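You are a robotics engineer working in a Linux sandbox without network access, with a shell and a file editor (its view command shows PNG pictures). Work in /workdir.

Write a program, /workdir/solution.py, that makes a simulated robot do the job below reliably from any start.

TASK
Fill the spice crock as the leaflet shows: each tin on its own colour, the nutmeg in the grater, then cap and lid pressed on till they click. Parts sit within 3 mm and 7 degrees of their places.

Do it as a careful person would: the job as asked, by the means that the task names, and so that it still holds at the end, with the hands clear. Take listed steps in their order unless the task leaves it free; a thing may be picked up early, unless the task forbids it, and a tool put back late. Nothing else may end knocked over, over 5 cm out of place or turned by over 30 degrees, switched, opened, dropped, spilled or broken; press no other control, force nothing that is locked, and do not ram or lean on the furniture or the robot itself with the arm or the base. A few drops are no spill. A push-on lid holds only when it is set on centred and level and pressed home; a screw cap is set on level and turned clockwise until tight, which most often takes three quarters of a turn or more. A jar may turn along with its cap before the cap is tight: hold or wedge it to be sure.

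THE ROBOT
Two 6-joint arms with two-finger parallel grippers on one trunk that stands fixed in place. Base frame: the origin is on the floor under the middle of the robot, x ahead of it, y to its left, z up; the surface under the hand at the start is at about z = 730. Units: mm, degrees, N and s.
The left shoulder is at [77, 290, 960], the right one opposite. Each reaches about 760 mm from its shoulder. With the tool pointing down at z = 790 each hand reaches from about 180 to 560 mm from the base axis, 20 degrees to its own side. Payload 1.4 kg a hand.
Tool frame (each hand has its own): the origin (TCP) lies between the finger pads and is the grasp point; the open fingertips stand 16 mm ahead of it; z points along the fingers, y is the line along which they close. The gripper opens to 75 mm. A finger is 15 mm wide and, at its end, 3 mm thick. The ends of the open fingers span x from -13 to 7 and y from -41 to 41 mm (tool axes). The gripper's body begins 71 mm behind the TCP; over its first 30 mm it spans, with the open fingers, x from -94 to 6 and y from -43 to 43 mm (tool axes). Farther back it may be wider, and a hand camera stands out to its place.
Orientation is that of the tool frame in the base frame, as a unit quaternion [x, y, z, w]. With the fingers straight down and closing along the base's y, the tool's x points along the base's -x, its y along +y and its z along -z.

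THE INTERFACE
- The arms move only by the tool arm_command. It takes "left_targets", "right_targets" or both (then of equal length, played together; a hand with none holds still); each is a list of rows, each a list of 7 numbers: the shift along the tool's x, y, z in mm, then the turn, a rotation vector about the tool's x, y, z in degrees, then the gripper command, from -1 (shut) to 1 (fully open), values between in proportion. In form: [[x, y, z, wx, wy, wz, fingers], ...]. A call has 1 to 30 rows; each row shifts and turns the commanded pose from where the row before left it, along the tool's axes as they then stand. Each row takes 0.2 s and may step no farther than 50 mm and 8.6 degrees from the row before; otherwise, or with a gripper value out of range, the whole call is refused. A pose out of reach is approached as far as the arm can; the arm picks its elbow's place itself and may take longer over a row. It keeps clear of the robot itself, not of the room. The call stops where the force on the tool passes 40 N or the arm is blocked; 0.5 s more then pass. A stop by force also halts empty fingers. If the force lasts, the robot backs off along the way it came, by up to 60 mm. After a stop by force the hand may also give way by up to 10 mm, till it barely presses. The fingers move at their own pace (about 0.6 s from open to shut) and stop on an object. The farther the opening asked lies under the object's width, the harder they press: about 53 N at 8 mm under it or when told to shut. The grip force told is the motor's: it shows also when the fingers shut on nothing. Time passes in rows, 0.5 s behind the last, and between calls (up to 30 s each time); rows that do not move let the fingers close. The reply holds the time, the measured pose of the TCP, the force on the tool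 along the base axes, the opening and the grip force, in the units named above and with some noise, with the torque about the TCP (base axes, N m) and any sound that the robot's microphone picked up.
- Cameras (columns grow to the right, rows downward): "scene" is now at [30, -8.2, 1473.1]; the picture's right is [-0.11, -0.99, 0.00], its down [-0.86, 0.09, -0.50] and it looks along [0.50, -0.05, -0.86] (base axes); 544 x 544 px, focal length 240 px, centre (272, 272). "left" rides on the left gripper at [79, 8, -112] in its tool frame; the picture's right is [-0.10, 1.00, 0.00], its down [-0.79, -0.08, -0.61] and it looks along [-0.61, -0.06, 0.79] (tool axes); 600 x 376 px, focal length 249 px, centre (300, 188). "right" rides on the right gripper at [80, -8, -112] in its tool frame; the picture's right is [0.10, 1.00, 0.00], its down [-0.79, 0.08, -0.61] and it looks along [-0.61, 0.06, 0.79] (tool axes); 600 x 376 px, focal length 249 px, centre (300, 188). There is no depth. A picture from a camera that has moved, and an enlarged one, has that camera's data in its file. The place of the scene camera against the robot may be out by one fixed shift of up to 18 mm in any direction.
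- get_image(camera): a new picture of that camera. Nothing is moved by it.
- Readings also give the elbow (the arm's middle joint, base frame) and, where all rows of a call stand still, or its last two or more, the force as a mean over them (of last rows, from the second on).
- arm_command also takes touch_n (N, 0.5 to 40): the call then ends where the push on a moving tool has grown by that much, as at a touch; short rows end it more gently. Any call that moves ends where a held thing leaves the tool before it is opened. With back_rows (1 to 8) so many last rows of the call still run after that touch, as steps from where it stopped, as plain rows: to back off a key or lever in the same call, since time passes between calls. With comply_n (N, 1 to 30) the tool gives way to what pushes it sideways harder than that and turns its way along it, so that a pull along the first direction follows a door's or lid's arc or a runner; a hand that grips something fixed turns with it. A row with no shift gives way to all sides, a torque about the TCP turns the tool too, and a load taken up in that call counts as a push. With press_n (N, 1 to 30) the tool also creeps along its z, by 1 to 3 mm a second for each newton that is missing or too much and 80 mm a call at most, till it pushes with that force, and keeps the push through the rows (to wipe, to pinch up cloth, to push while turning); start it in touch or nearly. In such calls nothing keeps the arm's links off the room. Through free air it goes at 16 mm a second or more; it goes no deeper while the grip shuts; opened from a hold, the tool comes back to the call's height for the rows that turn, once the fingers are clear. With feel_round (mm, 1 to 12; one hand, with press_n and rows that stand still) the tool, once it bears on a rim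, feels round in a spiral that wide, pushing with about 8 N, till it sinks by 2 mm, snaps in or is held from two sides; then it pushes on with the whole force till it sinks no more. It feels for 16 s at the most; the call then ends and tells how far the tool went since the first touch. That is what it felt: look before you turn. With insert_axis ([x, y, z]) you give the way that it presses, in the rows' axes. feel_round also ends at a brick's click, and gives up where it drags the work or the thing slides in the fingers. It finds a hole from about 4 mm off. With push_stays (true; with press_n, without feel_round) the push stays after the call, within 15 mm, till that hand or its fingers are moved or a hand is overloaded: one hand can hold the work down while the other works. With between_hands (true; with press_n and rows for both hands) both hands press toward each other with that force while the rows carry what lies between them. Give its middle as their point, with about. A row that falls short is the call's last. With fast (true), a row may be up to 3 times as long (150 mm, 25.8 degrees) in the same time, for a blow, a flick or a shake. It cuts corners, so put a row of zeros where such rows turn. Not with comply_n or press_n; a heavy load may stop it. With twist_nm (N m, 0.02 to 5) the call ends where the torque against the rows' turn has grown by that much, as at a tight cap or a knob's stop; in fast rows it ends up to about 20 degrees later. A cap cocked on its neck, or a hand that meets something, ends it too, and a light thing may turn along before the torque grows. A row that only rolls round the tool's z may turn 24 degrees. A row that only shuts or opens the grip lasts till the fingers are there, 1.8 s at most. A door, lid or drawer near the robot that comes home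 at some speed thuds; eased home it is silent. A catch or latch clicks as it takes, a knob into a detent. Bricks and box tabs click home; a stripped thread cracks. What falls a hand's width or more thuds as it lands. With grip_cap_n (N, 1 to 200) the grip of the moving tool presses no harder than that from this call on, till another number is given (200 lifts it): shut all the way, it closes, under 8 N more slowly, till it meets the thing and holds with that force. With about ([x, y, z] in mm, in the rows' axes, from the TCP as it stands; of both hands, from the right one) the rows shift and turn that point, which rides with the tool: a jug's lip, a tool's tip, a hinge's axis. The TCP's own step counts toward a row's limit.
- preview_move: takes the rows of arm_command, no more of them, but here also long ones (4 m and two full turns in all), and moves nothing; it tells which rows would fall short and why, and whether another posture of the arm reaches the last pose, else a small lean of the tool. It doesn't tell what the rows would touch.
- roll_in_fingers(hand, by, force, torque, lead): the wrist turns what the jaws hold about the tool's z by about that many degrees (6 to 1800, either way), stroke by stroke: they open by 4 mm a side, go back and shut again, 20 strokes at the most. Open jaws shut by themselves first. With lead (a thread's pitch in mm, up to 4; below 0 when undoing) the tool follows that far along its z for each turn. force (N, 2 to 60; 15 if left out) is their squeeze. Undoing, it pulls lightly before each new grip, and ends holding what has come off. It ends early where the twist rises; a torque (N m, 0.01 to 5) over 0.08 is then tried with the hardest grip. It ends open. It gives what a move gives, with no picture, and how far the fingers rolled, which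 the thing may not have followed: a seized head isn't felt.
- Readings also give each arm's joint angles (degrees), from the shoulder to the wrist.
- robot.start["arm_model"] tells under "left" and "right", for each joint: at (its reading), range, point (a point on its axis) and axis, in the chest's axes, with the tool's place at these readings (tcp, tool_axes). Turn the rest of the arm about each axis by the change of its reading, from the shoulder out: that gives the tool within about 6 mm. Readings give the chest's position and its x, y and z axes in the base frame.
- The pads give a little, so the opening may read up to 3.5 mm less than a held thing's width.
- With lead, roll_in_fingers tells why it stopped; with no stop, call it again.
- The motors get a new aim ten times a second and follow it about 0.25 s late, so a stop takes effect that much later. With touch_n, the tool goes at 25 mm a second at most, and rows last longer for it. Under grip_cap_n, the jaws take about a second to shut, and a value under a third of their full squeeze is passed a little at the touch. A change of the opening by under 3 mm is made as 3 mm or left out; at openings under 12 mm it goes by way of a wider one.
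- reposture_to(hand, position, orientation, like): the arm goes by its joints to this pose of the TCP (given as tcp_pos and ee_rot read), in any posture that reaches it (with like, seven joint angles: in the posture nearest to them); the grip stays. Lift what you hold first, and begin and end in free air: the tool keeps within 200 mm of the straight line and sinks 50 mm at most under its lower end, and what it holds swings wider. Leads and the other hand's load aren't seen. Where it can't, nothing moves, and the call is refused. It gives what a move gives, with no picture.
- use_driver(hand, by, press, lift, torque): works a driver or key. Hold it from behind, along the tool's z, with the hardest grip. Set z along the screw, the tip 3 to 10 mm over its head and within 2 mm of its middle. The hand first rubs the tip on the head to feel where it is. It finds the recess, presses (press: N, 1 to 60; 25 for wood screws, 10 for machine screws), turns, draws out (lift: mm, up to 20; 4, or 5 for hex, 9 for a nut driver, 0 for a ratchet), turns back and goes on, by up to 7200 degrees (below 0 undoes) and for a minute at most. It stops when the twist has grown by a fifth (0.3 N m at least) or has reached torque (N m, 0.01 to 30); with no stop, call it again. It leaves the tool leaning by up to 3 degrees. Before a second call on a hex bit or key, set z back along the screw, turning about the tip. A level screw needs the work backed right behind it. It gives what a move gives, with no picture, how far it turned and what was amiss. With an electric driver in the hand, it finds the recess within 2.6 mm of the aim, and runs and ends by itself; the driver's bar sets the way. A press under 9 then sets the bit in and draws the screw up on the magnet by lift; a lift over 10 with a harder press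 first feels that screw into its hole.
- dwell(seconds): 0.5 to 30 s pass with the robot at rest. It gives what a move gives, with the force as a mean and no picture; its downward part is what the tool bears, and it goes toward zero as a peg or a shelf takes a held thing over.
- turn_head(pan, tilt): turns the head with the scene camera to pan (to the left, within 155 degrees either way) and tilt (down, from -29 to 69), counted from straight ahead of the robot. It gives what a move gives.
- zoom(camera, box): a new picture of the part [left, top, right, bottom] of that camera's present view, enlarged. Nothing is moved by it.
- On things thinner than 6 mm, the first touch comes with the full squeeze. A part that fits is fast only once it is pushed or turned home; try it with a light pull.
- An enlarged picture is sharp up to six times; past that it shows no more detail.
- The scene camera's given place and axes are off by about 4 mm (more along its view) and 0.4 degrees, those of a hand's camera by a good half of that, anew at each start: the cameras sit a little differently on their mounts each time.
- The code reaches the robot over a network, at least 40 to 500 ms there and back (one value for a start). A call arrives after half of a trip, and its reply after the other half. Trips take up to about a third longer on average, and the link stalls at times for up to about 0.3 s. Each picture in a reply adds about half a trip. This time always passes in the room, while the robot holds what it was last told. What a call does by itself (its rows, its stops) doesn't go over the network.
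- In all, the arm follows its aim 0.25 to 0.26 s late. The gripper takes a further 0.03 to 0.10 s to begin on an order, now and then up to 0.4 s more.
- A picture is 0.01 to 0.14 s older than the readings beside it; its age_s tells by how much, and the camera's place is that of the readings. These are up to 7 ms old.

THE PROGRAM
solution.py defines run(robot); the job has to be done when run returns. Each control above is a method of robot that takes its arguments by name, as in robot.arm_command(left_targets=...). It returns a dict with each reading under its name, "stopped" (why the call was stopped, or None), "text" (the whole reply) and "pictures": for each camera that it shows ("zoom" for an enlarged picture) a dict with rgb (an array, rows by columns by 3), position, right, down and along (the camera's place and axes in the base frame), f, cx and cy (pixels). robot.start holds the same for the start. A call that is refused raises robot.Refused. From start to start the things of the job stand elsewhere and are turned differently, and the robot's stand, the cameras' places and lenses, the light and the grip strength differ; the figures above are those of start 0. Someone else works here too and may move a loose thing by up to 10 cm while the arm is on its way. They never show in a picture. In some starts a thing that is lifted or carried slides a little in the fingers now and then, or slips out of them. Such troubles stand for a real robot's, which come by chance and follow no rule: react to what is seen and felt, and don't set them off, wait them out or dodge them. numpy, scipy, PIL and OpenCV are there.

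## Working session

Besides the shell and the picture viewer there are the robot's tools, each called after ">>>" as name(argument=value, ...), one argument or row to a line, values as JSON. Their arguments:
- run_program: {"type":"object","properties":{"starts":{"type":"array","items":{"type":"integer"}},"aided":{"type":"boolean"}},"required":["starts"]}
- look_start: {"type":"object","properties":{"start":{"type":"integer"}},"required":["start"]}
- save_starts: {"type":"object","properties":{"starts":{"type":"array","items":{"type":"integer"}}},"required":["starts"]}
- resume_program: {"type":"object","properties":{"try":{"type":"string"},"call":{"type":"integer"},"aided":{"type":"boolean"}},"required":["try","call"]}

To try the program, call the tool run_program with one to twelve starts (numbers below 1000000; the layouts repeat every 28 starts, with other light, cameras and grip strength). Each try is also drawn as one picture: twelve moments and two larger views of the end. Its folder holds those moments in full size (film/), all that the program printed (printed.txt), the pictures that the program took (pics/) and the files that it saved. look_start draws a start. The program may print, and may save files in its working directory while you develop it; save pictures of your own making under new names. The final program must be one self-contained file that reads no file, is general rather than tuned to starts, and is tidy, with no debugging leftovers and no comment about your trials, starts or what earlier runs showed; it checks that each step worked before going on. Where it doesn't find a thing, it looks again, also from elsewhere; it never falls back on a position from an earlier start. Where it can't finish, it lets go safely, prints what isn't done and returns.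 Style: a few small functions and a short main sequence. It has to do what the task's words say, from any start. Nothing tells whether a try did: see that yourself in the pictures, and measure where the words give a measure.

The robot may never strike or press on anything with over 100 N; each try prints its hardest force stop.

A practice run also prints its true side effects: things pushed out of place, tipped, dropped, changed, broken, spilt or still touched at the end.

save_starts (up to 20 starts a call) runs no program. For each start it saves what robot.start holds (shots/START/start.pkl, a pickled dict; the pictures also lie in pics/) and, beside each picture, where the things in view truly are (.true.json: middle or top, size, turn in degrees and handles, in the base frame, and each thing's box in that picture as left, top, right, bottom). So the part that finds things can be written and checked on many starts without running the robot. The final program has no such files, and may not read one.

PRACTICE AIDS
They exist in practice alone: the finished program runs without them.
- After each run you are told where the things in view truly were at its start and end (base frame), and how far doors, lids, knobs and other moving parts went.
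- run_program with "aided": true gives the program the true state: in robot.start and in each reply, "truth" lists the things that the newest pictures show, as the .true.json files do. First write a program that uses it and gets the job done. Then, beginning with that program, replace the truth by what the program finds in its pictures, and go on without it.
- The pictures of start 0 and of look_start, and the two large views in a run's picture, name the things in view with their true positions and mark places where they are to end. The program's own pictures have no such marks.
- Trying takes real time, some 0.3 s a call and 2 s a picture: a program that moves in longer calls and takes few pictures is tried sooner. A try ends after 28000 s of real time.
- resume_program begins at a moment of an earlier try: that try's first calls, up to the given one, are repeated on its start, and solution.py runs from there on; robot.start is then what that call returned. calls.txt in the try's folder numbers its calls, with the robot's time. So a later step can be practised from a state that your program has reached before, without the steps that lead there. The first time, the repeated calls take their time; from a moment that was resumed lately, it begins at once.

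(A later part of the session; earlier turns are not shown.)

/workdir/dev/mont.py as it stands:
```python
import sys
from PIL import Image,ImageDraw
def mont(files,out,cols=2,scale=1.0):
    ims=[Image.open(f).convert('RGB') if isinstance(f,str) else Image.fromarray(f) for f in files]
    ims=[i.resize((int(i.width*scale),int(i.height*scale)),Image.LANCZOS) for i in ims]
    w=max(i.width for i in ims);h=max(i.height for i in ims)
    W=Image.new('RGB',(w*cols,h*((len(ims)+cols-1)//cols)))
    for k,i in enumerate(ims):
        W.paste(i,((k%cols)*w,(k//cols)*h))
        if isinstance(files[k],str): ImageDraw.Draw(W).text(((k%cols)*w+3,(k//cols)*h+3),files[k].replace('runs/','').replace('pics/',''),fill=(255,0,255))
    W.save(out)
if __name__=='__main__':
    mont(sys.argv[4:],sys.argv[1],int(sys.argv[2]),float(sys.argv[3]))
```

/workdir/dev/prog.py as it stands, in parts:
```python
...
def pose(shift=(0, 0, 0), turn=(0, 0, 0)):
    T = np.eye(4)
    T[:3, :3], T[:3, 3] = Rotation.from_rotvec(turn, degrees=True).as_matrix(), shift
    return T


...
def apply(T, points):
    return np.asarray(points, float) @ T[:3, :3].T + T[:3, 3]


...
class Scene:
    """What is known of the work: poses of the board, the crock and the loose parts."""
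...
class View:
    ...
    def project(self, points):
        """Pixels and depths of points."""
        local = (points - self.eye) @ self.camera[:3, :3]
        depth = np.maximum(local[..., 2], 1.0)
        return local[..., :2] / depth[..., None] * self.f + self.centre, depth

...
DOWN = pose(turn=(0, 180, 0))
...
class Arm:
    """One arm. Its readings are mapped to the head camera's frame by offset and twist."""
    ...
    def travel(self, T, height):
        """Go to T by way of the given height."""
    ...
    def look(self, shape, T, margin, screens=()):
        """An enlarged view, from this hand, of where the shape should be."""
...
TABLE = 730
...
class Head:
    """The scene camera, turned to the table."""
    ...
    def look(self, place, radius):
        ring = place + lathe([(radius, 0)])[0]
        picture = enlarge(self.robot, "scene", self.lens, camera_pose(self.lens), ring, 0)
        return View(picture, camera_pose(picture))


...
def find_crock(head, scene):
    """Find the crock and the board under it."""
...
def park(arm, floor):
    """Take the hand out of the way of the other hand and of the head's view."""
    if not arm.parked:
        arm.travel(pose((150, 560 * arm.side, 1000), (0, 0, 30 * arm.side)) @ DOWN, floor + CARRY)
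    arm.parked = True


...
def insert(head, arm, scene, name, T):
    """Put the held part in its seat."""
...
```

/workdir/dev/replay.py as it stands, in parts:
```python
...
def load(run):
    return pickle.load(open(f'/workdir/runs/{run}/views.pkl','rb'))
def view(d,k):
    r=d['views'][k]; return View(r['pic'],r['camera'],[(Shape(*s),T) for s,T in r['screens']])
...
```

```bash
cd /workdir
cat dev/replay.py dev/show.py; grep "found paprika" runs/013_start1/log.txt; grep "found turmeric" runs/013_start14/log.txt | head -2
python3 - <<'E'
import sys; sys.path.insert(0,'/workdir/dev')
import pickle
from PIL import Image
d=pickle.load(open('/workdir/runs/013_start1/views.pkl','rb'))
for k in (18,24,31,41,103,111): Image.fromarray(d['views'][k]['pic']['rgb']).save(f'/tmp/v{k}.png')
E
python3 dev/mont.py /tmp/m.png 3 0.8 /tmp/v18.png /tmp/v24.png /tmp/v31.png runs/013_start1/fits/v110.jpg runs/013_start1/fits/v105.jpg runs/013_start1/fits/v108.jpg runs/013_start1/fits/v102.jpg runs/013_start1/fits/v030.jpg /tmp/v111.png
```

```text
import sys,pickle,time,glob; sys.path.insert(0,'/workdir/dev')
import prog
from prog import *
from show import *
np.set_printoptions(precision=1,suppress=True,linewidth=200)
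def load(run):
    return pickle.load(open(f'/workdir/runs/{run}/views.pkl','rb'))
def view(d,k):
    r=d['views'][k]; return View(r['pic'],r['camera'],[(Shape(*s),T) for s,T in r['screens']])
def ang(T): return f'{T[:3,3]} tilt{tilt_of(T):.1f} yaw{np.degrees(np.arctan2(T[1,0],T[0,0])):.1f}'
import numpy as np,cv2
from mont import mont
def draw(view,things,scale=1,crop=None):
    im=cv2.resize(view.rgb,None,fx=scale,fy=scale,interpolation=cv2.INTER_CUBIC).copy()
    cols=[(0,255,255),(255,0,255),(0,255,0),(255,0,0)]
    allp=[]
    for k,(shape,T) in enumerate(things):
        px=view.edges(shape,T)[0]; allp.append(px)
        for p in np.round((px+0.5)*scale-0.5).astype(int):
            if 0<=p[0]<im.shape[1] and 0<=p[1]<im.shape[0]: im[p[1],p[0]]=cols[k%4]; im[p[1],min(p[0]+1,im.shape[1]-1)]=cols[k%4]
    if crop:
        c=((view.project(things[0][1][:3,3])[0]+.5)*scale).astype(int); im=np.pad(im,((crop,crop),(crop,crop),(0,0)))
        c=np.clip(c,0,np.array(im.shape[1::-1])-2*crop); im=im[c[1]:c[1]+2*crop,c[0]:c[0]+2*crop]
    return np.ascontiguousarray(im)
  found paprika ('[ 376.  -317.9  741.1]', 'tilt0.4 yaw84.2')
  found paprika ('[ 306.  -342.6  742. ]', 'tilt0.6 yaw84.6')
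  found turmeric ('[588.7 -93.8 753.6]', 'tilt1.2 yaw24.6')
  found turmeric ('[549.6 -79.  754. ]', 'tilt1.1 yaw26.6')
```

View /tmp/m.png

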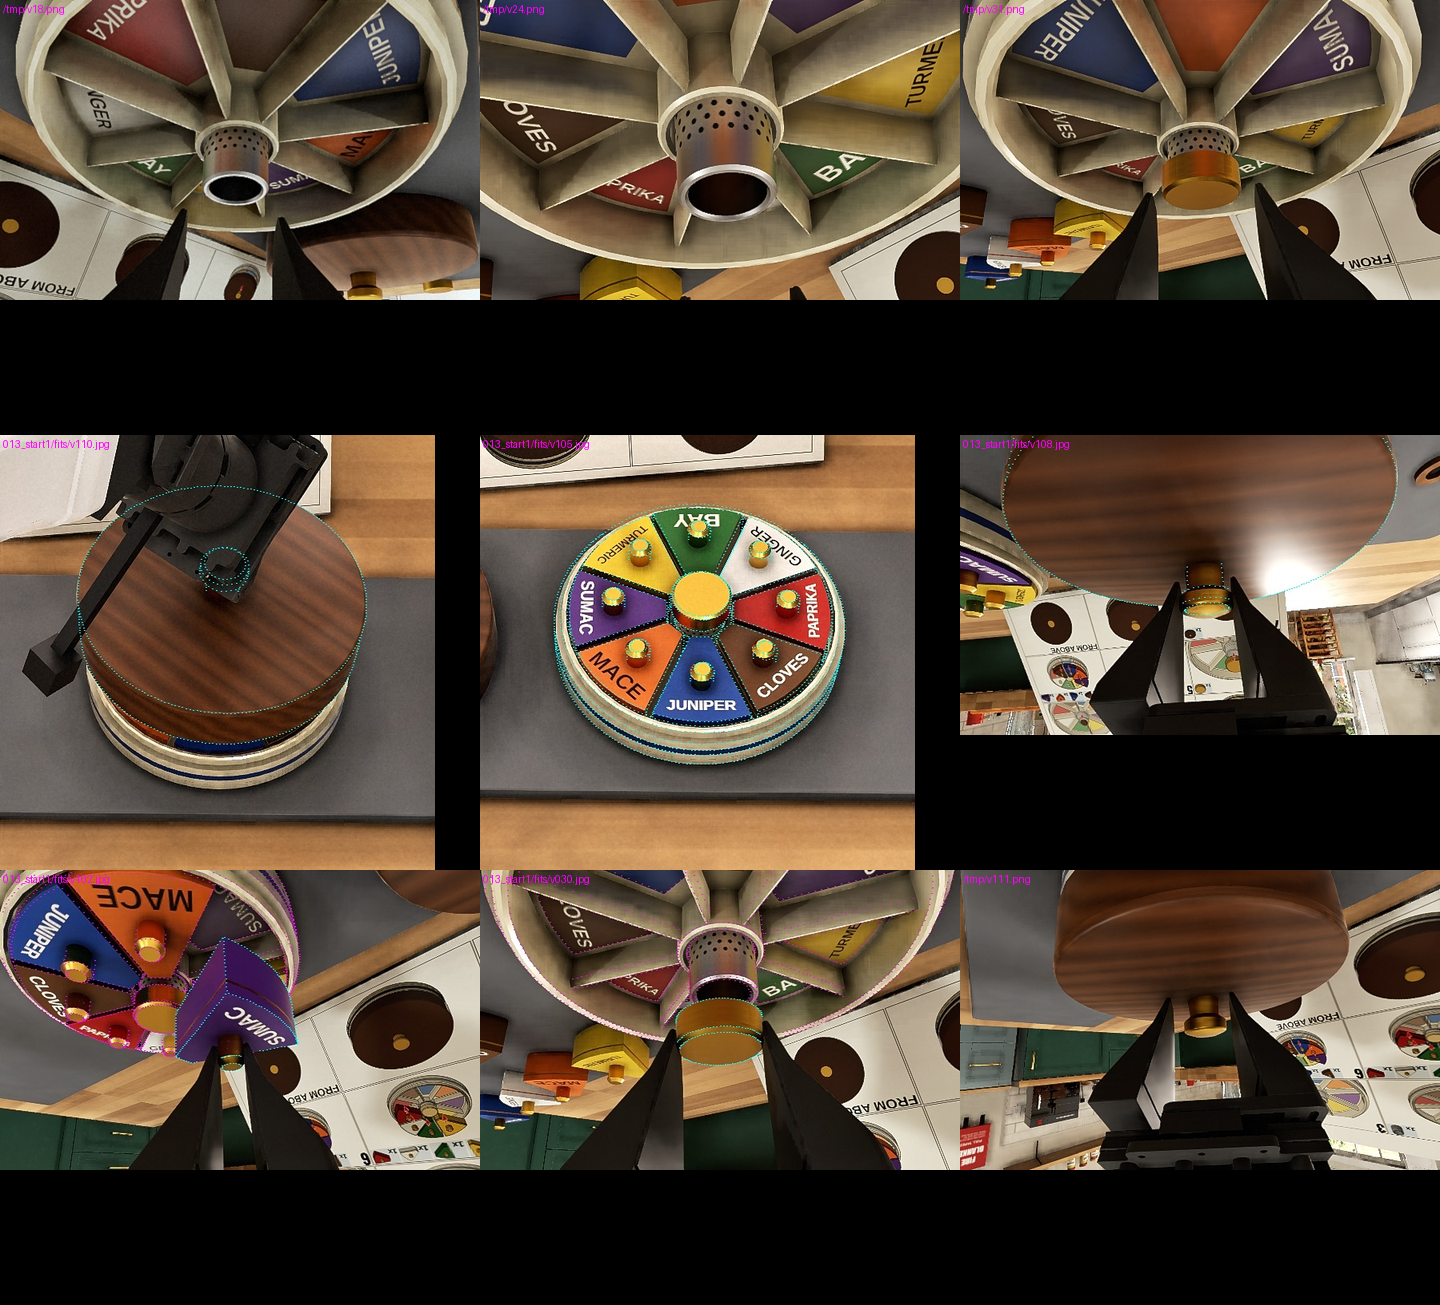

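```bash
cd /workdir; python3 - <<'E'
import sys; sys.path.insert(0,'/workdir/dev')
from replay import *
from PIL import Image
fs=[]
for run,k in (('013_start1',26),('013_start14',None),('013_start2',None)):
    d=load(run)
    if k is None: k=next(i for i,v in enumerate(d['views']) if v['seated']==['grater','nutmeg'] and v['pic']['rgb'].shape[0]==544)+1
    v=view(d,k); T=d['views'][k]['fits'][-1][1]
    c=v.project(apply(T,(0,0,45)))[0].astype(int)
    im=v.rgb[c[1]-50:c[1]+50,c[0]-50:c[0]+50]
    im=(255*(im/255.)**0.6).astype(np.uint8)
    Image.fromarray(cv2.resize(im,None,fx=4,fy=4,interpolation=cv2.INTER_CUBIC)).save(f'/tmp/n{run}.png'); fs.append(f'/tmp/n{run}.png')
d=load('013_start0')
for k in (14,15,16): Image.fromarray(d['views'][k]['pic']['rgb']).save(f'/tmp/v{k}.png'); fs.append(f'/tmp/v{k}.png')
import os; os.system('python3 dev/mont.py /tmp/m.png 3 1 '+' '.join(fs))
E
```

```text
(no output)
```

View /tmp/m.png

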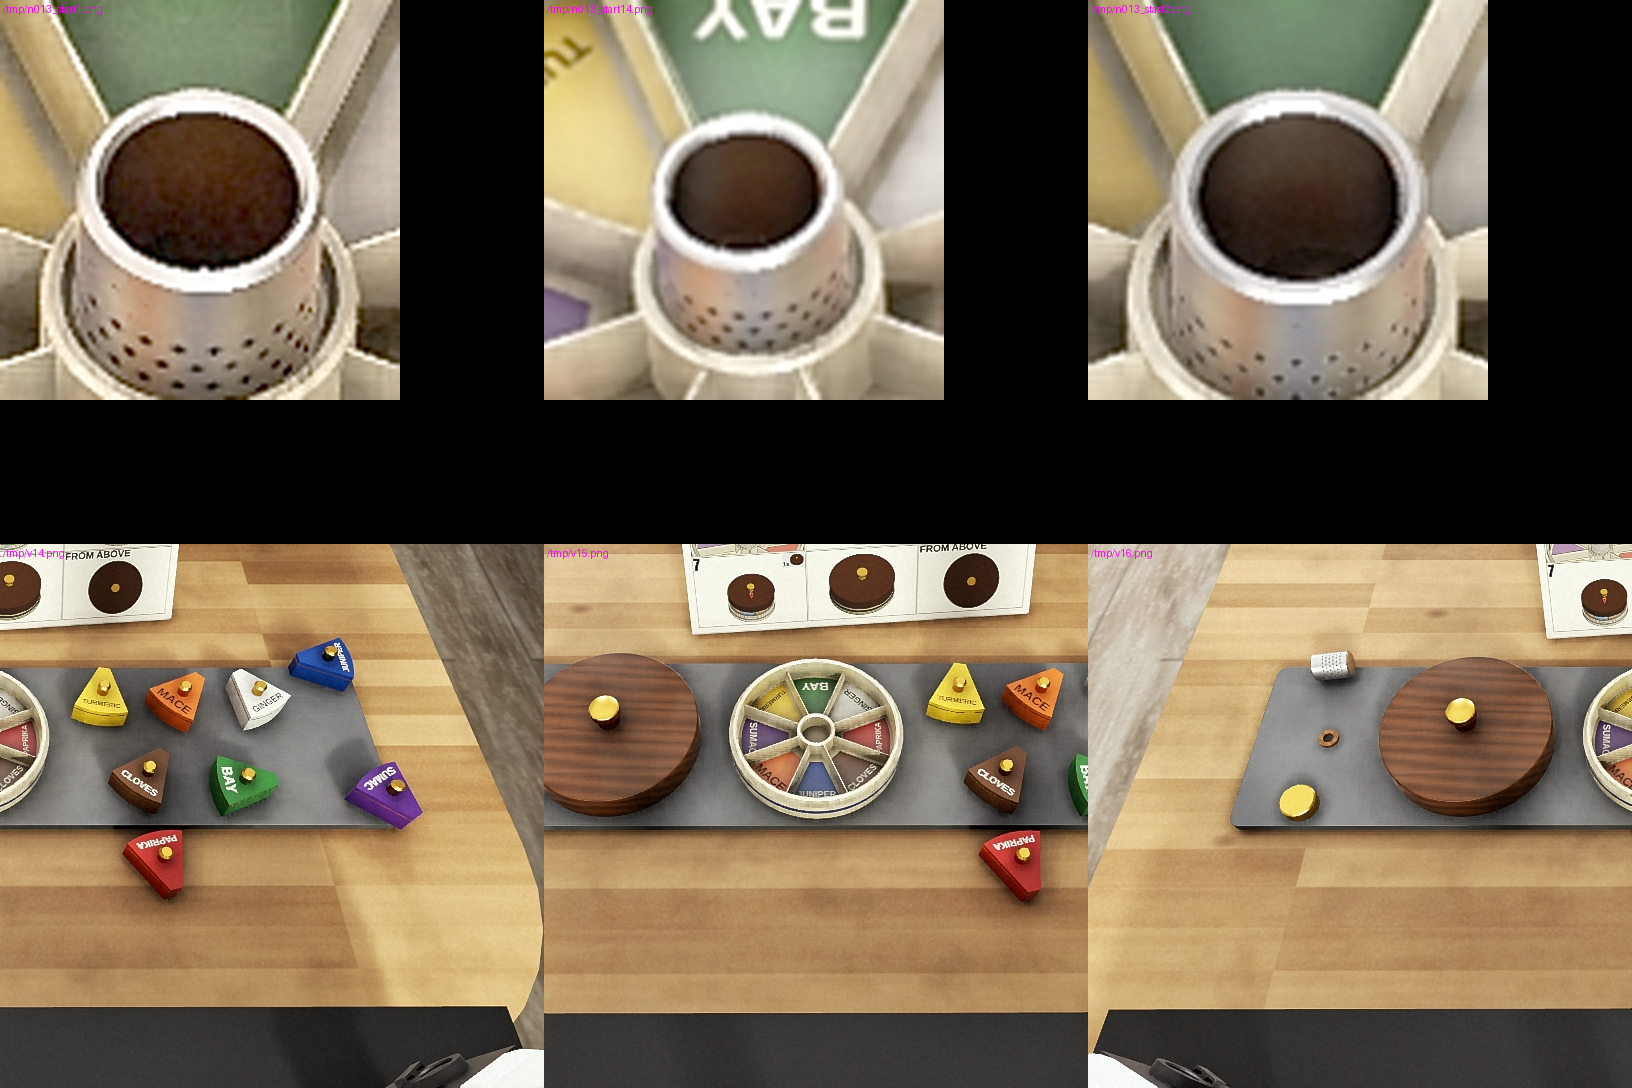

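```bash
cd /workdir; cat > dev/collect4.py <<'E'
import sys, pickle
sys.path.insert(0,'/workdir/dev')
from prog import *
def run(robot):
    arms=Arm(robot,'left',1),Arm(robot,'right',-1)
    for a in arms: park(a,TABLE)
    head=Head(robot); pics=[]
    class R:
        def zoom(s,**k):
            r=robot.zoom(**k); pics.append(r['pictures']['zoom']); return r
    head.robot=R(); scene=Scene()
    try:
        find_crock(head,scene)
        for y in (-330,0,330): head.look(apply(scene.board,(-40,y,0)),290)
        for y in (-460,-280,-100,100,280,460):
            for x in (-110,60): head.look(apply(scene.board,(x,y,0)),150)
    except Trouble as e: print(e)
    pickle.dump(dict(lens=head.lens,pics=pics),open('head.pkl','wb'))
    robot.turn_head(pan=150,tilt=0)
    for a in arms: a.travel(pose((60,620*a.side,1050),(0,0,70*a.side))@DOWN,900)
E
cp dev/collect4.py solution.py; cat dev/truth.py dev/t_survey0.py dev/t_dbg.py
```

```text
import numpy as np,json,glob,pickle
NAMES={'nutmeg grater':'grater','whole nutmeg':'nutmeg','grater cap':'cap','spice crock lid':'lid','round spice crock':'crock','grey work board':'board','spice crock leaflet':'leaflet'}
def short(n): return NAMES.get(n,n.split()[0] if 'wedge tin' in n else n)
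def load(s):
    out={}
    for f in glob.glob(f'/workdir/shots/{s}/pics/*.true.json'):
        j=json.load(open(f)); j=j if isinstance(j,list) else j.get('things',j)
        for t in j: out[short(t['name'])]=t
    return out
import pickle,sys,time
sys.path.insert(0,'/workdir/dev')
import prog
from prog import *
from show import *
from truth import short
np.set_printoptions(precision=1,suppress=True,linewidth=200)
def centre(name,T):
    c=KINDS[name].shape.corners; return apply(T,(c.min(0)+c.max(0))/2)
def report(scene,tr,names):
    sh=scene.crock[:3,3]-np.r_[tr['crock']['centre'][:2],742]; out=[]
    for n in names:
        if n not in scene.loose: out.append(n+' MISSING'); continue
        if n not in tr: continue
        T=scene.loose[n]; e=centre(n,T)-sh-tr[n]['centre']; dt=tilt_of(T)-tr[n]['tilt']*(n!='nutmeg')
        dy=(np.degrees(np.arctan2(T[1,0],T[0,0]))-tr[n]['yaw']+180)%360-180 if n in TINS and tr[n]['tilt']<45 else 0
        if norm(e)>6 or abs(dt)>7 or abs(dy)>6: out.append(f'{n} {e} dt{dt:.0f}/{tr[n]["tilt"]} dy{dy:.0f}')
    return out
if __name__=='__main__':
  ims=[]
  for s in (1,2,4,5,14,15):
    d=pickle.load(open(f'/workdir/runs/006_start{s}/data.pkl','rb')); tr={short(k):v for k,v in d['truth'].items()}
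    V={x['tag']:View(x['pic'],camera_pose(x['pic'])) for x in d['shots'][:4]}
    q=[V[k] for k in ('scene','sc','sl','sr','sc')]
    prog.head_view=lambda *a:q.pop(0)
    t=time.time(); sc=Scene(); name_bays(find_crock(None,sc),sc); survey(None,sc,list(KINDS))
    print(s,round(time.time()-t,1),[(sc.bays[n]-sc.bays['bay'])%360 for n in TINS],report(sc,tr,KINDS))
    ims+=[draw(V[k],[(KINDS[n].shape,T) for n,T in sc.loose.items()],2)[200:800] for k in ('sl','sr')]
  mont(ims,'/tmp/m1.png',3,.5)
import sys; sys.path.insert(0,'/workdir/dev')
from t_survey0 import *
def dbg(views,sc,tr,n):
    sc=Scene(sc.board,sc.crock,sc.bays,{k:T for k,T in sc.loose.items() if list(COLOURS).index(k)<list(COLOURS).index(n)},[])
    sh=sc.crock[:3,3]-np.r_[tr['crock']['centre'][:2],742]; P=np.array(tr[n]['centre'])+sh
    v=min(views,key=lambda v:norm(v.project(P)[0]-272)); u=v.project(P)[0]
    tiles=[Tile(w,sc) for w in views]; tile=tiles[views.index(v)]
    c=sorted([c for w in tiles for c in w.candidates(sc,n)],key=lambda x:-x[0]); al=tile.like(n)
    rel=Relief(Scene(sc.board,sc.crock,sc.bays,{},[]),n,1)
    mine=[k for k,x in enumerate(c) if x[1] is tile and norm(x[2]-u)<35]
    f=list(recognise(v,rel,KINDS[n],c[mine[0]][2] if mine else u))
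    print(n,'rank',mine,[round(float(x[0]),2) for x in c[:6]],[(round(tilt_of(T)),round(float(s),2),round(float(tile.agreement(n,T)),2)) for T,s in f],'true tilt',tr[n]['tilt'])
    T=best([(T,s*tile.agreement(n,T)) for T,s in f])[0]
    return [(np.dstack([al,tile.sharp,tile.free*.5])*255).astype(np.uint8)[::2,::2].copy(),draw(v,[(KINDS[n].shape,T)],3,136)]
if __name__=='__main__':
  ims=[]
  for s,ns in ((1,['lid','nutmeg']),(2,['grater']),(5,['nutmeg']),(15,['cloves'])):
    d=pickle.load(open(f'/workdir/runs/006_start{s}/data.pkl','rb')); tr={short(k):v for k,v in d['truth'].items()}
    V={x['tag']:View(x['pic'],camera_pose(x['pic'])) for x in d['shots'][:4]}
    q=[V[k] for k in ('scene','sc','sl','sr','sc')]
    prog.head_view=lambda *a:q.pop(0)
    sc=Scene(); name_bays(find_crock(None,sc),sc); survey(None,sc,list(COLOURS))
    for n in ns: ims+=dbg([V['sl'],V['sr']],sc,tr,n)
  mont(ims,'/tmp/m1.png',4,1)
```

>>> run_program(
  starts=[31,32,33,34,35,36,37,38,39,40,41,43],
)

```text
start 31: the program ran to its end; ended at 18 s after 24 calls; force stops 0; side effects: none; picture: runs/017_start31/film.png
truly, at the start (base frame, mm): round spice crock middle [480.0, -16.0, 759.0], turned -90.0 degrees; paprika wedge tin middle [429.0, -183.0, 764.0], turned 42.0 degrees; ginger wedge tin middle [536.0, -351.0, 764.0], turned -150.0 degrees; bay wedge tin middle [438.0, -358.0, 764.0], turned 150.0 degrees; turmeric wedge tin middle [536.0, -175.0, 764.0], turned 170.0 degrees; sumac wedge tin middle [408.0, -444.0, 764.0], turned -179.0 degrees; mace wedge tin middle [534.0, -269.0, 764.0], turned 135.0 degrees; juniper wedge tin middle [514.0, -476.0, 764.0], turned 21.0 degrees; cloves wedge tin middle [311.0, -324.0, 752.0], turned 27.0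 degrees; nutmeg grater middle [507.0, 395.0, 763.0], turned -97.0 degrees; whole nutmeg middle [559.0, 399.0, 752.0], turned 117.0 degrees; grater cap middle [434.0, 432.0, 749.0], turned -103.0 degrees; spice crock lid middle [482.0, 206.0, 775.0], turned -90.0 degrees
truly, at the end (base frame, mm): round spice crock middle [480.0, -16.0, 759.0], turned -90.0 degrees; ginger wedge tin middle [536.0, -351.0, 764.0], turned -150.0 degrees; bay wedge tin middle [438.0, -358.0, 764.0], turned 150.0 degrees; turmeric wedge tin middle [536.0, -175.0, 764.0], turned 170.0 degrees; sumac wedge tin middle [408.0, -444.0, 764.0], turned -179.0 degrees; mace wedge tin middle [534.0, -269.0, 764.0], turned 135.0 degrees; juniper wedge tin middle [514.0, -476.0, 764.0], turned 21.0 degrees; cloves wedge tin middle [311.0, -324.0, 752.0], turned 27.0 degrees; nutmeg grater middle [507.0, 395.0, 763.0], turned -97.0 degrees; whole nutmeg middle [559.0, 399.0, 752.0], turned 117.0 degrees; grater cap middle [434.0, 432.0, 749.0], turned -103.0 degrees; spice crock lid middle [482.0, 206.0, 775.0], turned -90.0 degrees

start 32: the program ran to its end; ended at 19 s after 24 calls; force stops 0; side effects: none; picture: runs/017_start32/film.png
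truly, at the start (base frame, mm): round spice crock middle [523.0, 40.0, 759.0], turned -90.0 degrees; paprika wedge tin middle [370.0, -255.0, 752.0], turned 19.0 degrees; ginger wedge tin middle [577.0, -295.0, 764.0], turned -150.0 degrees; bay wedge tin middle [479.0, -301.0, 764.0], turned 150.0 degrees; turmeric wedge tin middle [578.0, -119.0, 764.0], turned 170.0 degrees; sumac wedge tin middle [431.0, -424.0, 764.0], turned -27.0 degrees; mace wedge tin middle [576.0, -213.0, 764.0], turned 135.0 degrees; juniper wedge tin middle [612.0, -419.0, 764.0], turned 20.0 degrees; cloves wedge tin middle [374.0, -148.0, 752.0], turned 23.0 degrees; nutmeg grater middle [426.0, 453.0, 763.0], turned -62.0 degrees; whole nutmeg middle [615.0, 493.0, 752.0], turned 31.0 degrees; spice crock lid middle [482.0, 269.0, 775.0], turned 13.0 degrees; grey work board middle [527.0, 40.0, 738.0], turned -90.0 degrees
truly, at the end (base frame, mm): round spice crock middle [523.0, 40.0, 759.0], turned -90.0 degrees; paprika wedge tin middle [370.0, -255.0, 752.0], turned 19.0 degrees; ginger wedge tin middle [577.0, -295.0, 764.0], turned -150.0 degrees; bay wedge tin middle [479.0, -301.0, 764.0], turned 150.0 degrees; turmeric wedge tin middle [578.0, -119.0, 764.0], turned 170.0 degrees; sumac wedge tin middle [431.0, -424.0, 764.0], turned -27.0 degrees; mace wedge tin middle [576.0, -213.0, 764.0], turned 135.0 degrees; juniper wedge tin middle [612.0, -419.0, 764.0], turned 20.0 degrees; cloves wedge tin middle [374.0, -148.0, 752.0], turned 23.0 degrees; nutmeg grater middle [426.0, 453.0, 763.0], turned -62.0 degrees; whole nutmeg middle [615.0, 493.0, 752.0], turned 31.0 degrees; grater cap middle [641.0, 416.0, 745.0], turned 118.0 degrees; spice crock lid middle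 [482.0, 269.0, 775.0], turned 13.0 degrees

start 33: the program ran to its end; ended at 28 s after 24 calls; force stops 0; side effects: none; picture: runs/017_start33/film.png
truly, at the start (base frame, mm): round spice crock middle [523.0, -60.0, 759.0], turned -90.0 degrees; paprika wedge tin middle [468.0, -284.0, 764.0], turned -115.0 degrees; ginger wedge tin middle [577.0, -395.0, 764.0], turned -150.0 degrees; bay wedge tin middle [372.0, -381.0, 752.0], turned -172.0 degrees; turmeric wedge tin middle [578.0, -219.0, 764.0], turned 170.0 degrees; sumac wedge tin middle [473.0, -529.0, 764.0], turned 10.0 degrees; mace wedge tin middle [576.0, -313.0, 764.0], turned 135.0 degrees; juniper wedge tin middle [575.0, -543.0, 761.0], turned -101.0 degrees; cloves wedge tin middle [360.0, -275.0, 752.0], turned 29.0 degrees; nutmeg grater middle [673.0, 376.0, 745.0], turned 85.0 degrees; whole nutmeg middle [499.0, 325.0, 752.0], turned 22.0 degrees; grater cap middle [443.0, 361.0, 749.0], turned -139.0 degrees; spice crock lid middle [558.0, 180.0, 775.0], turned 5.0 degrees
truly, at the end (base frame, mm): round spice crock middle [523.0, -60.0, 759.0], turned -90.0 degrees; paprika wedge tin middle [468.0, -284.0, 764.0], turned -115.0 degrees; ginger wedge tin middle [577.0, -395.0, 764.0], turned -150.0 degrees; bay wedge tin middle [372.0, -381.0, 752.0], turned -172.0 degrees; turmeric wedge tin middle [578.0, -219.0, 764.0], turned 170.0 degrees; sumac wedge tin middle [473.0, -529.0, 764.0], turned 10.0 degrees; mace wedge tin middle [576.0, -313.0, 764.0], turned 135.0 degrees; juniper wedge tin middle [575.0, -543.0, 761.0], turned -101.0 degrees; cloves wedge tin middle [360.0, -275.0, 752.0], turned 29.0 degrees; nutmeg grater middle [673.0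, 376.0, 745.0], turned 85.0 degrees; whole nutmeg middle [499.0, 325.0, 752.0], turned 22.0 degrees; grater cap middle [443.0, 361.0, 749.0], turned -139.0 degrees; spice crock lid middle [558.0, 180.0, 775.0], turned 5.0 degrees

start 34: the program ran to its end; ended at 21 s after 24 calls; force stops 0; side effects: none; picture: runs/017_start34/film.png
truly, at the start (base frame, mm): round spice crock middle [455.0, 0.0, 759.0], turned -87.0 degrees; paprika wedge tin middle [424.0, -250.0, 764.0], turned -177.0 degrees; ginger wedge tin middle [525.0, -332.0, 764.0], turned -147.0 degrees; bay wedge tin middle [336.0, -261.0, 756.0], turned 77.0 degrees; turmeric wedge tin middle [518.0, -157.0, 764.0], turned 173.0 degrees; sumac wedge tin middle [408.0, -456.0, 764.0], turned -23.0 degrees; mace wedge tin middle [520.0, -250.0, 764.0], turned 138.0 degrees; juniper wedge tin middle [516.0, -458.0, 764.0], turned -99.0 degrees; cloves wedge tin middle [382.0, -159.0, 764.0], turned -104.0 degrees; nutmeg grater middle [356.0, 513.0, 746.0], turned -175.0 degrees; whole nutmeg middle [523.0, 451.0, 752.0], turned 56.0 degrees; grater cap middle [470.0, 436.0, 749.0], turned 31.0 degrees; spice crock lid middle [449.0, 222.0, 775.0], turned -87.0 degrees; grey work board middle [459.0, 0.0, 738.0], turned -87.0 degrees; spice crock leaflet middle [743.0, 43.0, 863.0], turned -80.0 degrees
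truly, at the end (base frame, mm): round spice crock middle [455.0, 0.0, 759.0], turned -87.0 degrees; paprika wedge tin middle [424.0, -250.0, 764.0], turned -177.0 degrees; ginger wedge tin middle [525.0, -332.0, 764.0], turned -147.0 degrees; bay wedge tin middle [336.0, -261.0, 756.0], turned 77.0 degrees; turmeric wedge tin middle [518.0, -157.0, 764.0], turned 173.0 degrees; sumac wedge tin middle [408.0, -456.0, 764.0], turned -23.0 degrees; mace wedge tin middle [520.0, -250.0, 764.0], turned 138.0 degrees; juniper wedge tin middle [516.0, -458.0, 764.0], turned -99.0 degrees; cloves wedge tin middle [382.0, -159.0, 764.0], turned -104.0 degrees; nutmeg grater middle [356.0, 513.0, 746.0], turned -175.0 degrees; whole nutmeg middle [523.0, 451.0, 752.0], turned 56.0 degrees; grater cap middle [470.0, 436.0, 749.0], turned 31.0 degrees; spice crock lid middle [449.0, 222.0, 775.0], turned -87.0 degrees

start 35: the program ran to its end; ended at 24 s after 24 calls; force stops 0; side effects: none; picture: runs/017_start35/film.png
truly, at the start (base frame, mm): round spice crock middle [473.0, 40.0, 759.0], turned -90.0 degrees; paprika wedge tin middle [415.0, -275.0, 764.0], turned 172.0 degrees; ginger wedge tin middle [527.0, -295.0, 764.0], turned -150.0 degrees; bay wedge tin middle [324.0, -235.0, 752.0], turned -83.0 degrees; turmeric wedge tin middle [528.0, -119.0, 764.0], turned 170.0 degrees; sumac wedge tin middle [410.0, -427.0, 764.0], turned 15.0 degrees; mace wedge tin middle [526.0, -213.0, 764.0], turned 135.0 degrees; juniper wedge tin middle [502.0, -428.0, 764.0], turned 69.0 degrees; cloves wedge tin middle [348.0, -144.0, 759.0], turned -28.0 degrees; nutmeg grater middle [394.0, 465.0, 763.0], turned -122.0 degrees; whole nutmeg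 middle [582.0, 452.0, 752.0], turned 30.0 degrees; grater cap middle [514.0, 519.0, 745.0], turned 53.0 degrees; spice crock lid middle [477.0, 262.0, 775.0], turned -90.0 degrees; grey work board middle [477.0, 40.0, 738.0], turned -90.0 degrees; spice crock leaflet middle [742.0, 103.0, 863.0], turned -97.0 degrees
truly, at the end (base frame, mm): round spice crock middle [473.0, 40.0, 759.0], turned -90.0 degrees; paprika wedge tin middle [415.0, -275.0, 764.0], turned 172.0 degrees; ginger wedge tin middle [527.0, -295.0, 764.0], turned -150.0 degrees; turmeric wedge tin middle [528.0, -119.0, 764.0], turned 170.0 degrees; sumac wedge tin middle [410.0, -427.0, 764.0], turned 15.0 degrees; mace wedge tin middle [526.0, -213.0, 764.0], turned 135.0 degrees; juniper wedge tin middle [502.0, -428.0, 764.0], turned 69.0 degrees; cloves wedge tin middle [348.0, -144.0, 759.0], turned -28.0 degrees; nutmeg grater middle [394.0, 465.0, 763.0], turned -122.0 degrees; whole nutmeg middle [582.0, 452.0, 752.0], turned 30.0 degrees; grater cap middle [514.0, 519.0, 745.0], turned 53.0 degrees; spice crock lid middle [477.0, 262.0, 775.0], turned -90.0 degrees

start 36: the program ran to its end; ended at 22 s after 24 calls; force stops 0; side effects: none; picture: runs/017_start36/film.png
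truly, at the start (base frame, mm): round spice crock middle [473.0, -110.0, 759.0], turned -90.0 degrees; paprika wedge tin middle [323.0, -297.0, 752.0], turned 68.0 degrees; ginger wedge tin middle [527.0, -445.0, 764.0], turned -150.0 degrees; bay wedge tin middle [429.0, -451.0, 764.0], turned 150.0 degrees; turmeric wedge tin middle [528.0, -269.0, 764.0], turned 170.0 degrees; sumac wedge tin middle [428.0, -533.0, 764.0], turned -135.0 degrees; mace wedge tin middle [526.0, -363.0, 764.0], turned 135.0 degrees; juniper wedge tin middle [528.0, -537.0, 764.0], turned -170.0 degrees; cloves wedge tin middle [331.0, -392.0, 752.0], turned 66.0 degrees; nutmeg grater middle [375.0, 285.0, 763.0], turned -36.0 degrees; whole nutmeg middle [495.0, 343.0, 752.0], turned 41.0 degrees; grater cap middle [512.0, 263.0, 749.0], turned 145.0 degrees; spice crock lid middle [477.0, 112.0, 775.0], turned -90.0 degrees; grey work board middle [477.0, -110.0, 738.0], turned -90.0 degrees
truly, at the end (base frame, mm): round spice crock middle [473.0, -110.0, 759.0], turned -90.0 degrees; paprika wedge tin middle [323.0, -297.0, 752.0], turned 68.0 degrees; ginger wedge tin middle [527.0, -445.0, 764.0], turned -150.0 degrees; bay wedge tin middle [429.0, -451.0, 764.0], turned 150.0 degrees; turmeric wedge tin middle [528.0, -269.0, 764.0], turned 170.0 degrees; sumac wedge tin middle [428.0, -533.0, 764.0], turned -135.0 degrees; mace wedge tin middle [526.0, -363.0, 764.0], turned 135.0 degrees; juniper wedge tin middle [528.0, -537.0, 764.0], turned -170.0 degrees; cloves wedge tin middle [331.0, -392.0, 752.0], turned 66.0 degrees; nutmeg grater middle [375.0, 285.0, 763.0], turned -36.0 degrees; whole nutmeg middle [495.0, 343.0, 752.0], turned 41.0 degrees; grater cap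 middle [512.0, 263.0, 749.0], turned 145.0 degrees; spice crock lid middle [477.0, 112.0, 775.0], turned -90.0 degrees

start 37: the program ran to its end; ended at 27 s after 24 calls; force stops 0; side effects: none; picture: runs/017_start37/film.png
truly, at the start (base frame, mm): round spice crock middle [473.0, 43.0, 759.0], turned -90.0 degrees; paprika wedge tin middle [406.0, -247.0, 764.0], turned -162.0 degrees; ginger wedge tin middle [524.0, -292.0, 764.0], turned -150.0 degrees; bay wedge tin middle [316.0, -299.0, 752.0], turned 82.0 degrees; turmeric wedge tin middle [516.0, -100.0, 764.0], turned 98.0 degrees; sumac wedge tin middle [403.0, -398.0, 764.0], turned -118.0 degrees; mace wedge tin middle [523.0, -210.0, 764.0], turned 135.0 degrees; juniper wedge tin middle [523.0, -450.0, 759.0], turned 104.0 degrees; cloves wedge tin middle [330.0, -107.0, 752.0], turned -139.0 degrees; nutmeg grater middle [381.0, 399.0, 763.0], turned -37.0 degrees; grater cap middle [474.0, 521.0, 746.0], turned -118.0 degrees; spice crock lid middle [376.0, 258.0, 775.0], turned -4.0 degrees; grey work board middle [477.0, 43.0, 738.0], turned -90.0 degrees
truly, at the end (base frame, mm): round spice crock middle [473.0, 43.0, 759.0], turned -90.0 degrees; paprika wedge tin middle [406.0, -247.0, 764.0], turned -162.0 degrees; ginger wedge tin middle [524.0, -292.0, 764.0], turned -150.0 degrees; bay wedge tin middle [316.0, -299.0, 752.0], turned 82.0 degrees; turmeric wedge tin middle [516.0, -100.0, 764.0], turned 98.0 degrees; sumac wedge tin middle [403.0, -398.0, 764.0], turned -118.0 degrees; mace wedge tin middle [523.0, -210.0, 764.0], turned 135.0 degrees; juniper wedge tin middle [523.0, -450.0, 759.0], turned 104.0 degrees; cloves wedge tin middle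 [330.0, -107.0, 752.0], turned -139.0 degrees; nutmeg grater middle [381.0, 399.0, 763.0], turned -37.0 degrees; whole nutmeg middle [550.0, 361.0, 752.0], turned 64.0 degrees; grater cap middle [474.0, 521.0, 746.0], turned -118.0 degrees; spice crock lid middle [376.0, 258.0, 775.0], turned -4.0 degrees

start 38: the program ran to its end; ended at 20 s after 24 calls; force stops 0; side effects: none; picture: runs/017_start38/film.png
truly, at the start (base frame, mm): round spice crock middle [472.0, -1.0, 759.0], turned -90.0 degrees; paprika wedge tin middle [371.0, -345.0, 764.0], turned -65.0 degrees; ginger wedge tin middle [528.0, -336.0, 764.0], turned -150.0 degrees; bay wedge tin middle [320.0, -225.0, 752.0], turned 97.0 degrees; turmeric wedge tin middle [528.0, -160.0, 764.0], turned 170.0 degrees; sumac wedge tin middle [388.0, -447.0, 764.0], turned -40.0 degrees; mace wedge tin middle [526.0, -254.0, 764.0], turned 135.0 degrees; juniper wedge tin middle [529.0, -428.0, 764.0], turned -170.0 degrees; cloves wedge tin middle [436.0, -179.0, 764.0], turned -4.0 degrees; nutmeg grater middle [503.0, 432.0, 763.0], turned 18.0 degrees; whole nutmeg middle [379.0, 420.0, 752.0], turned 170.0 degrees; grater cap middle [427.0, 474.0, 747.0], turned 6.0 degrees; spice crock lid middle [475.0, 221.0, 775.0], turned -90.0 degrees; grey work board middle [476.0, -1.0, 738.0], turned -90.0 degrees; spice crock leaflet middle [725.0, 66.0, 863.0], turned -89.0 degrees
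truly, at the end (base frame, mm): round spice crock middle [472.0, -1.0, 759.0], turned -90.0 degrees; paprika wedge tin middle [371.0, -345.0, 764.0], turned -65.0 degrees; ginger wedge tin middle [528.0, -336.0, 764.0], turned -150.0 degrees; bay wedge tin middle [320.0, -225.0, 752.0], turned 97.0 degrees; turmeric wedge tin middle [528.0, -160.0, 764.0], turned 170.0 degrees; sumac wedge tin middle [388.0, -447.0, 764.0], turned -40.0 degrees; mace wedge tin middle [526.0, -254.0, 764.0], turned 135.0 degrees; juniper wedge tin middle [529.0, -428.0, 764.0], turned -170.0 degrees; cloves wedge tin middle [436.0, -179.0, 764.0], turned -4.0 degrees; nutmeg grater middle [503.0, 432.0, 763.0], turned 18.0 degrees; whole nutmeg middle [379.0, 420.0, 752.0], turned 170.0 degrees; grater cap middle [427.0, 474.0, 747.0], turned 6.0 degrees; spice crock lid middle [475.0, 221.0, 775.0], turned -90.0 degrees

start 39: the program ran to its end; ended at 28 s after 24 calls; force stops 0; side effects: none; picture: runs/017_start39/film.png
truly, at the start (base frame, mm): round spice crock middle [473.0, 40.0, 759.0], turned -90.0 degrees; paprika wedge tin middle [410.0, -167.0, 764.0], turned -107.0 degrees; ginger wedge tin middle [599.0, -307.0, 760.0], turned 94.0 degrees; bay wedge tin middle [429.0, -301.0, 764.0], turned 150.0 degrees; turmeric wedge tin middle [528.0, -119.0, 764.0], turned 170.0 degrees; sumac wedge tin middle [406.0, -422.0, 764.0], turned 71.0 degrees; mace wedge tin middle [526.0, -213.0, 764.0], turned 135.0 degrees; juniper wedge tin middle [552.0, -392.0, 764.0], turned 132.0 degrees; cloves wedge tin middle [321.0, -234.0, 752.0], turned 70.0 degrees; nutmeg grater middle [400.0, 464.0, 763.0], turned 133.0 degrees; whole nutmeg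 middle [554.0, 506.0, 752.0], turned -152.0 degrees; grater cap middle [464.0, 516.0, 746.0], turned 109.0 degrees; spice crock lid middle [479.0, 309.0, 775.0], turned 93.0 degrees
truly, at the end (base frame, mm): round spice crock middle [473.0, 40.0, 759.0], turned -90.0 degrees; ginger wedge tin middle [599.0, -307.0, 760.0], turned 94.0 degrees; bay wedge tin middle [429.0, -301.0, 764.0], turned 150.0 degrees; turmeric wedge tin middle [528.0, -119.0, 764.0], turned 170.0 degrees; sumac wedge tin middle [406.0, -422.0, 764.0], turned 71.0 degrees; juniper wedge tin middle [552.0, -392.0, 764.0], turned 132.0 degrees; cloves wedge tin middle [321.0, -234.0, 752.0], turned 70.0 degrees; nutmeg grater middle [400.0, 464.0, 763.0], turned 133.0 degrees; whole nutmeg middle [554.0, 506.0, 752.0], turned -152.0 degrees; grater cap middle [464.0, 516.0, 746.0], turned 109.0 degrees; spice crock lid middle [479.0, 309.0, 775.0], turned 93.0 degrees

start 40: the program ran to its end; ended at 23 s after 24 calls; force stops 0; side effects: none; picture: runs/017_start40/film.png
truly, at the start (base frame, mm): round spice crock middle [473.0, 40.0, 759.0], turned -90.0 degrees; paprika wedge tin middle [430.0, -208.0, 764.0], turned -180.0 degrees; ginger wedge tin middle [548.0, -327.0, 764.0], turned -92.0 degrees; bay wedge tin middle [429.0, -301.0, 764.0], turned 150.0 degrees; turmeric wedge tin middle [528.0, -119.0, 764.0], turned 170.0 degrees; sumac wedge tin middle [442.0, -453.0, 759.0], turned 64.0 degrees; mace wedge tin middle [562.0, -224.0, 764.0], turned -177.0 degrees; juniper wedge tin middle [568.0, -417.0, 764.0], turned 115.0 degrees; cloves wedge tin middle [331.0, -209.0, 752.0], turned 117.0 degrees; nutmeg grater middle [452.0, 547.0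, 746.0], turned -6.0 degrees; whole nutmeg middle [456.0, 496.0, 752.0], turned 9.0 degrees; grater cap middle [512.0, 428.0, 749.0], turned -2.0 degrees; spice crock lid middle [414.0, 260.0, 775.0], turned -9.0 degrees
truly, at the end (base frame, mm): round spice crock middle [473.0, 40.0, 759.0], turned -90.0 degrees; ginger wedge tin middle [548.0, -327.0, 764.0], turned -92.0 degrees; bay wedge tin middle [429.0, -301.0, 764.0], turned 150.0 degrees; turmeric wedge tin middle [528.0, -119.0, 764.0], turned 170.0 degrees; sumac wedge tin middle [442.0, -453.0, 759.0], turned 64.0 degrees; mace wedge tin middle [562.0, -224.0, 764.0], turned -177.0 degrees; juniper wedge tin middle [568.0, -417.0, 764.0], turned 115.0 degrees; nutmeg grater middle [452.0, 547.0, 746.0], turned -6.0 degrees; whole nutmeg middle [456.0, 496.0, 752.0], turned 9.0 degrees; grater cap middle [512.0, 428.0, 749.0], turned -2.0 degrees; spice crock lid middle [414.0, 260.0, 775.0], turned -9.0 degrees

start 41: the program ran to its end; ended at 20 s after 24 calls; force stops 0; side effects: none; picture: runs/017_start41/film.png
truly, at the start (base frame, mm): round spice crock middle [487.0, -71.0, 759.0], turned -90.0 degrees; paprika wedge tin middle [323.0, -330.0, 752.0], turned -30.0 degrees; ginger wedge tin middle [538.0, -406.0, 764.0], turned -150.0 degrees; bay wedge tin middle [440.0, -412.0, 764.0], turned 150.0 degrees; turmeric wedge tin middle [540.0, -231.0, 764.0], turned 170.0 degrees; sumac wedge tin middle [426.0, -537.0, 764.0], turned 83.0 degrees; mace wedge tin middle [538.0, -324.0, 764.0], turned 135.0 degrees; juniper wedge tin middle [574.0, -536.0, 764.0], turned 170.0 degrees; cloves wedge tin middle [416.0, -234.0, 764.0], turned -6.0 degrees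; nutmeg grater middle [429.0, 299.0, 763.0], turned -90.0 degrees; whole nutmeg middle [399.0, 387.0, 752.0], turned 105.0 degrees; grater cap middle [534.0, 333.0, 749.0], turned 56.0 degrees; spice crock lid middle [493.0, 151.0, 775.0], turned -90.0 degrees; grey work board middle [491.0, -71.0, 738.0], turned -90.0 degrees
truly, at the end (base frame, mm): round spice crock middle [487.0, -71.0, 759.0], turned -90.0 degrees; paprika wedge tin middle [323.0, -330.0, 752.0], turned -30.0 degrees; ginger wedge tin middle [538.0, -406.0, 764.0], turned -150.0 degrees; bay wedge tin middle [440.0, -412.0, 764.0], turned 150.0 degrees; turmeric wedge tin middle [540.0, -231.0, 764.0], turned 170.0 degrees; sumac wedge tin middle [426.0, -537.0, 764.0], turned 83.0 degrees; mace wedge tin middle [538.0, -324.0, 764.0], turned 135.0 degrees; juniper wedge tin middle [574.0, -536.0, 764.0], turned 170.0 degrees; cloves wedge tin middle [416.0, -234.0, 764.0], turned -6.0 degrees; nutmeg grater middle [429.0, 299.0, 763.0], turned -90.0 degrees; whole nutmeg middle [399.0, 387.0, 752.0], turned 105.0 degrees; grater cap middle [534.0, 333.0, 749.0], turned 56.0 degrees; spice crock lid middle [493.0, 151.0, 775.0], turned -90.0 degrees

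start 43: the program ran to its end; ended at 26 s after 24 calls; force stops 0; side effects: none; picture: runs/017_start43/film.png
truly, at the start (base frame, mm): round spice crock middle [484.0, -6.0, 759.0], turned -90.0 degrees; paprika wedge tin middle [440.0, -254.0, 764.0], turned 180.0 degrees; ginger wedge tin middle [537.0, -341.0, 764.0], turned -150.0 degrees; bay wedge tin middle [442.0, -331.0, 764.0], turned -173.0 degrees; turmeric wedge tin middle [538.0, -166.0, 764.0], turned 170.0 degrees; sumac wedge tin middle [399.0, -437.0, 764.0], turned 138.0 degrees; mace wedge tin middle [536.0, -259.0, 764.0], turned 135.0 degrees; juniper wedge tin middle [543.0, -453.0, 764.0], turned -30.0 degrees; cloves wedge tin middle [336.0, -155.0, 748.0], turned -92.0 degrees; nutmeg grater middle [587.0, 397.0, 763.0], turned 101.0 degrees; grater cap middle [525.0, 475.0, 744.0], turned -52.0 degrees; spice crock lid middle [449.0, 229.0, 775.0], turned 175.0 degrees; grey work board middle [488.0, -6.0, 738.0], turned -90.0 degrees
truly, at the end (base frame, mm): round spice crock middle [484.0, -6.0, 759.0], turned -90.0 degrees; paprika wedge tin middle [440.0, -254.0, 764.0], turned 180.0 degrees; ginger wedge tin middle [537.0, -341.0, 764.0], turned -150.0 degrees; bay wedge tin middle [442.0, -331.0, 764.0], turned -173.0 degrees; turmeric wedge tin middle [538.0, -166.0, 764.0], turned 170.0 degrees; sumac wedge tin middle [399.0, -437.0, 764.0], turned 138.0 degrees; mace wedge tin middle [536.0, -259.0, 764.0], turned 135.0 degrees; juniper wedge tin middle [543.0, -453.0, 764.0], turned -30.0 degrees; cloves wedge tin middle [336.0, -155.0, 748.0], turned -92.0 degrees; nutmeg grater middle [587.0, 397.0, 763.0], turned 101.0 degrees; whole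 nutmeg middle [588.0, 335.0, 752.0], turned -152.0 degrees; grater cap middle [525.0, 475.0, 744.0], turned -52.0 degrees; spice crock lid middle [449.0, 229.0, 775.0], turned 175.0 degrees
```

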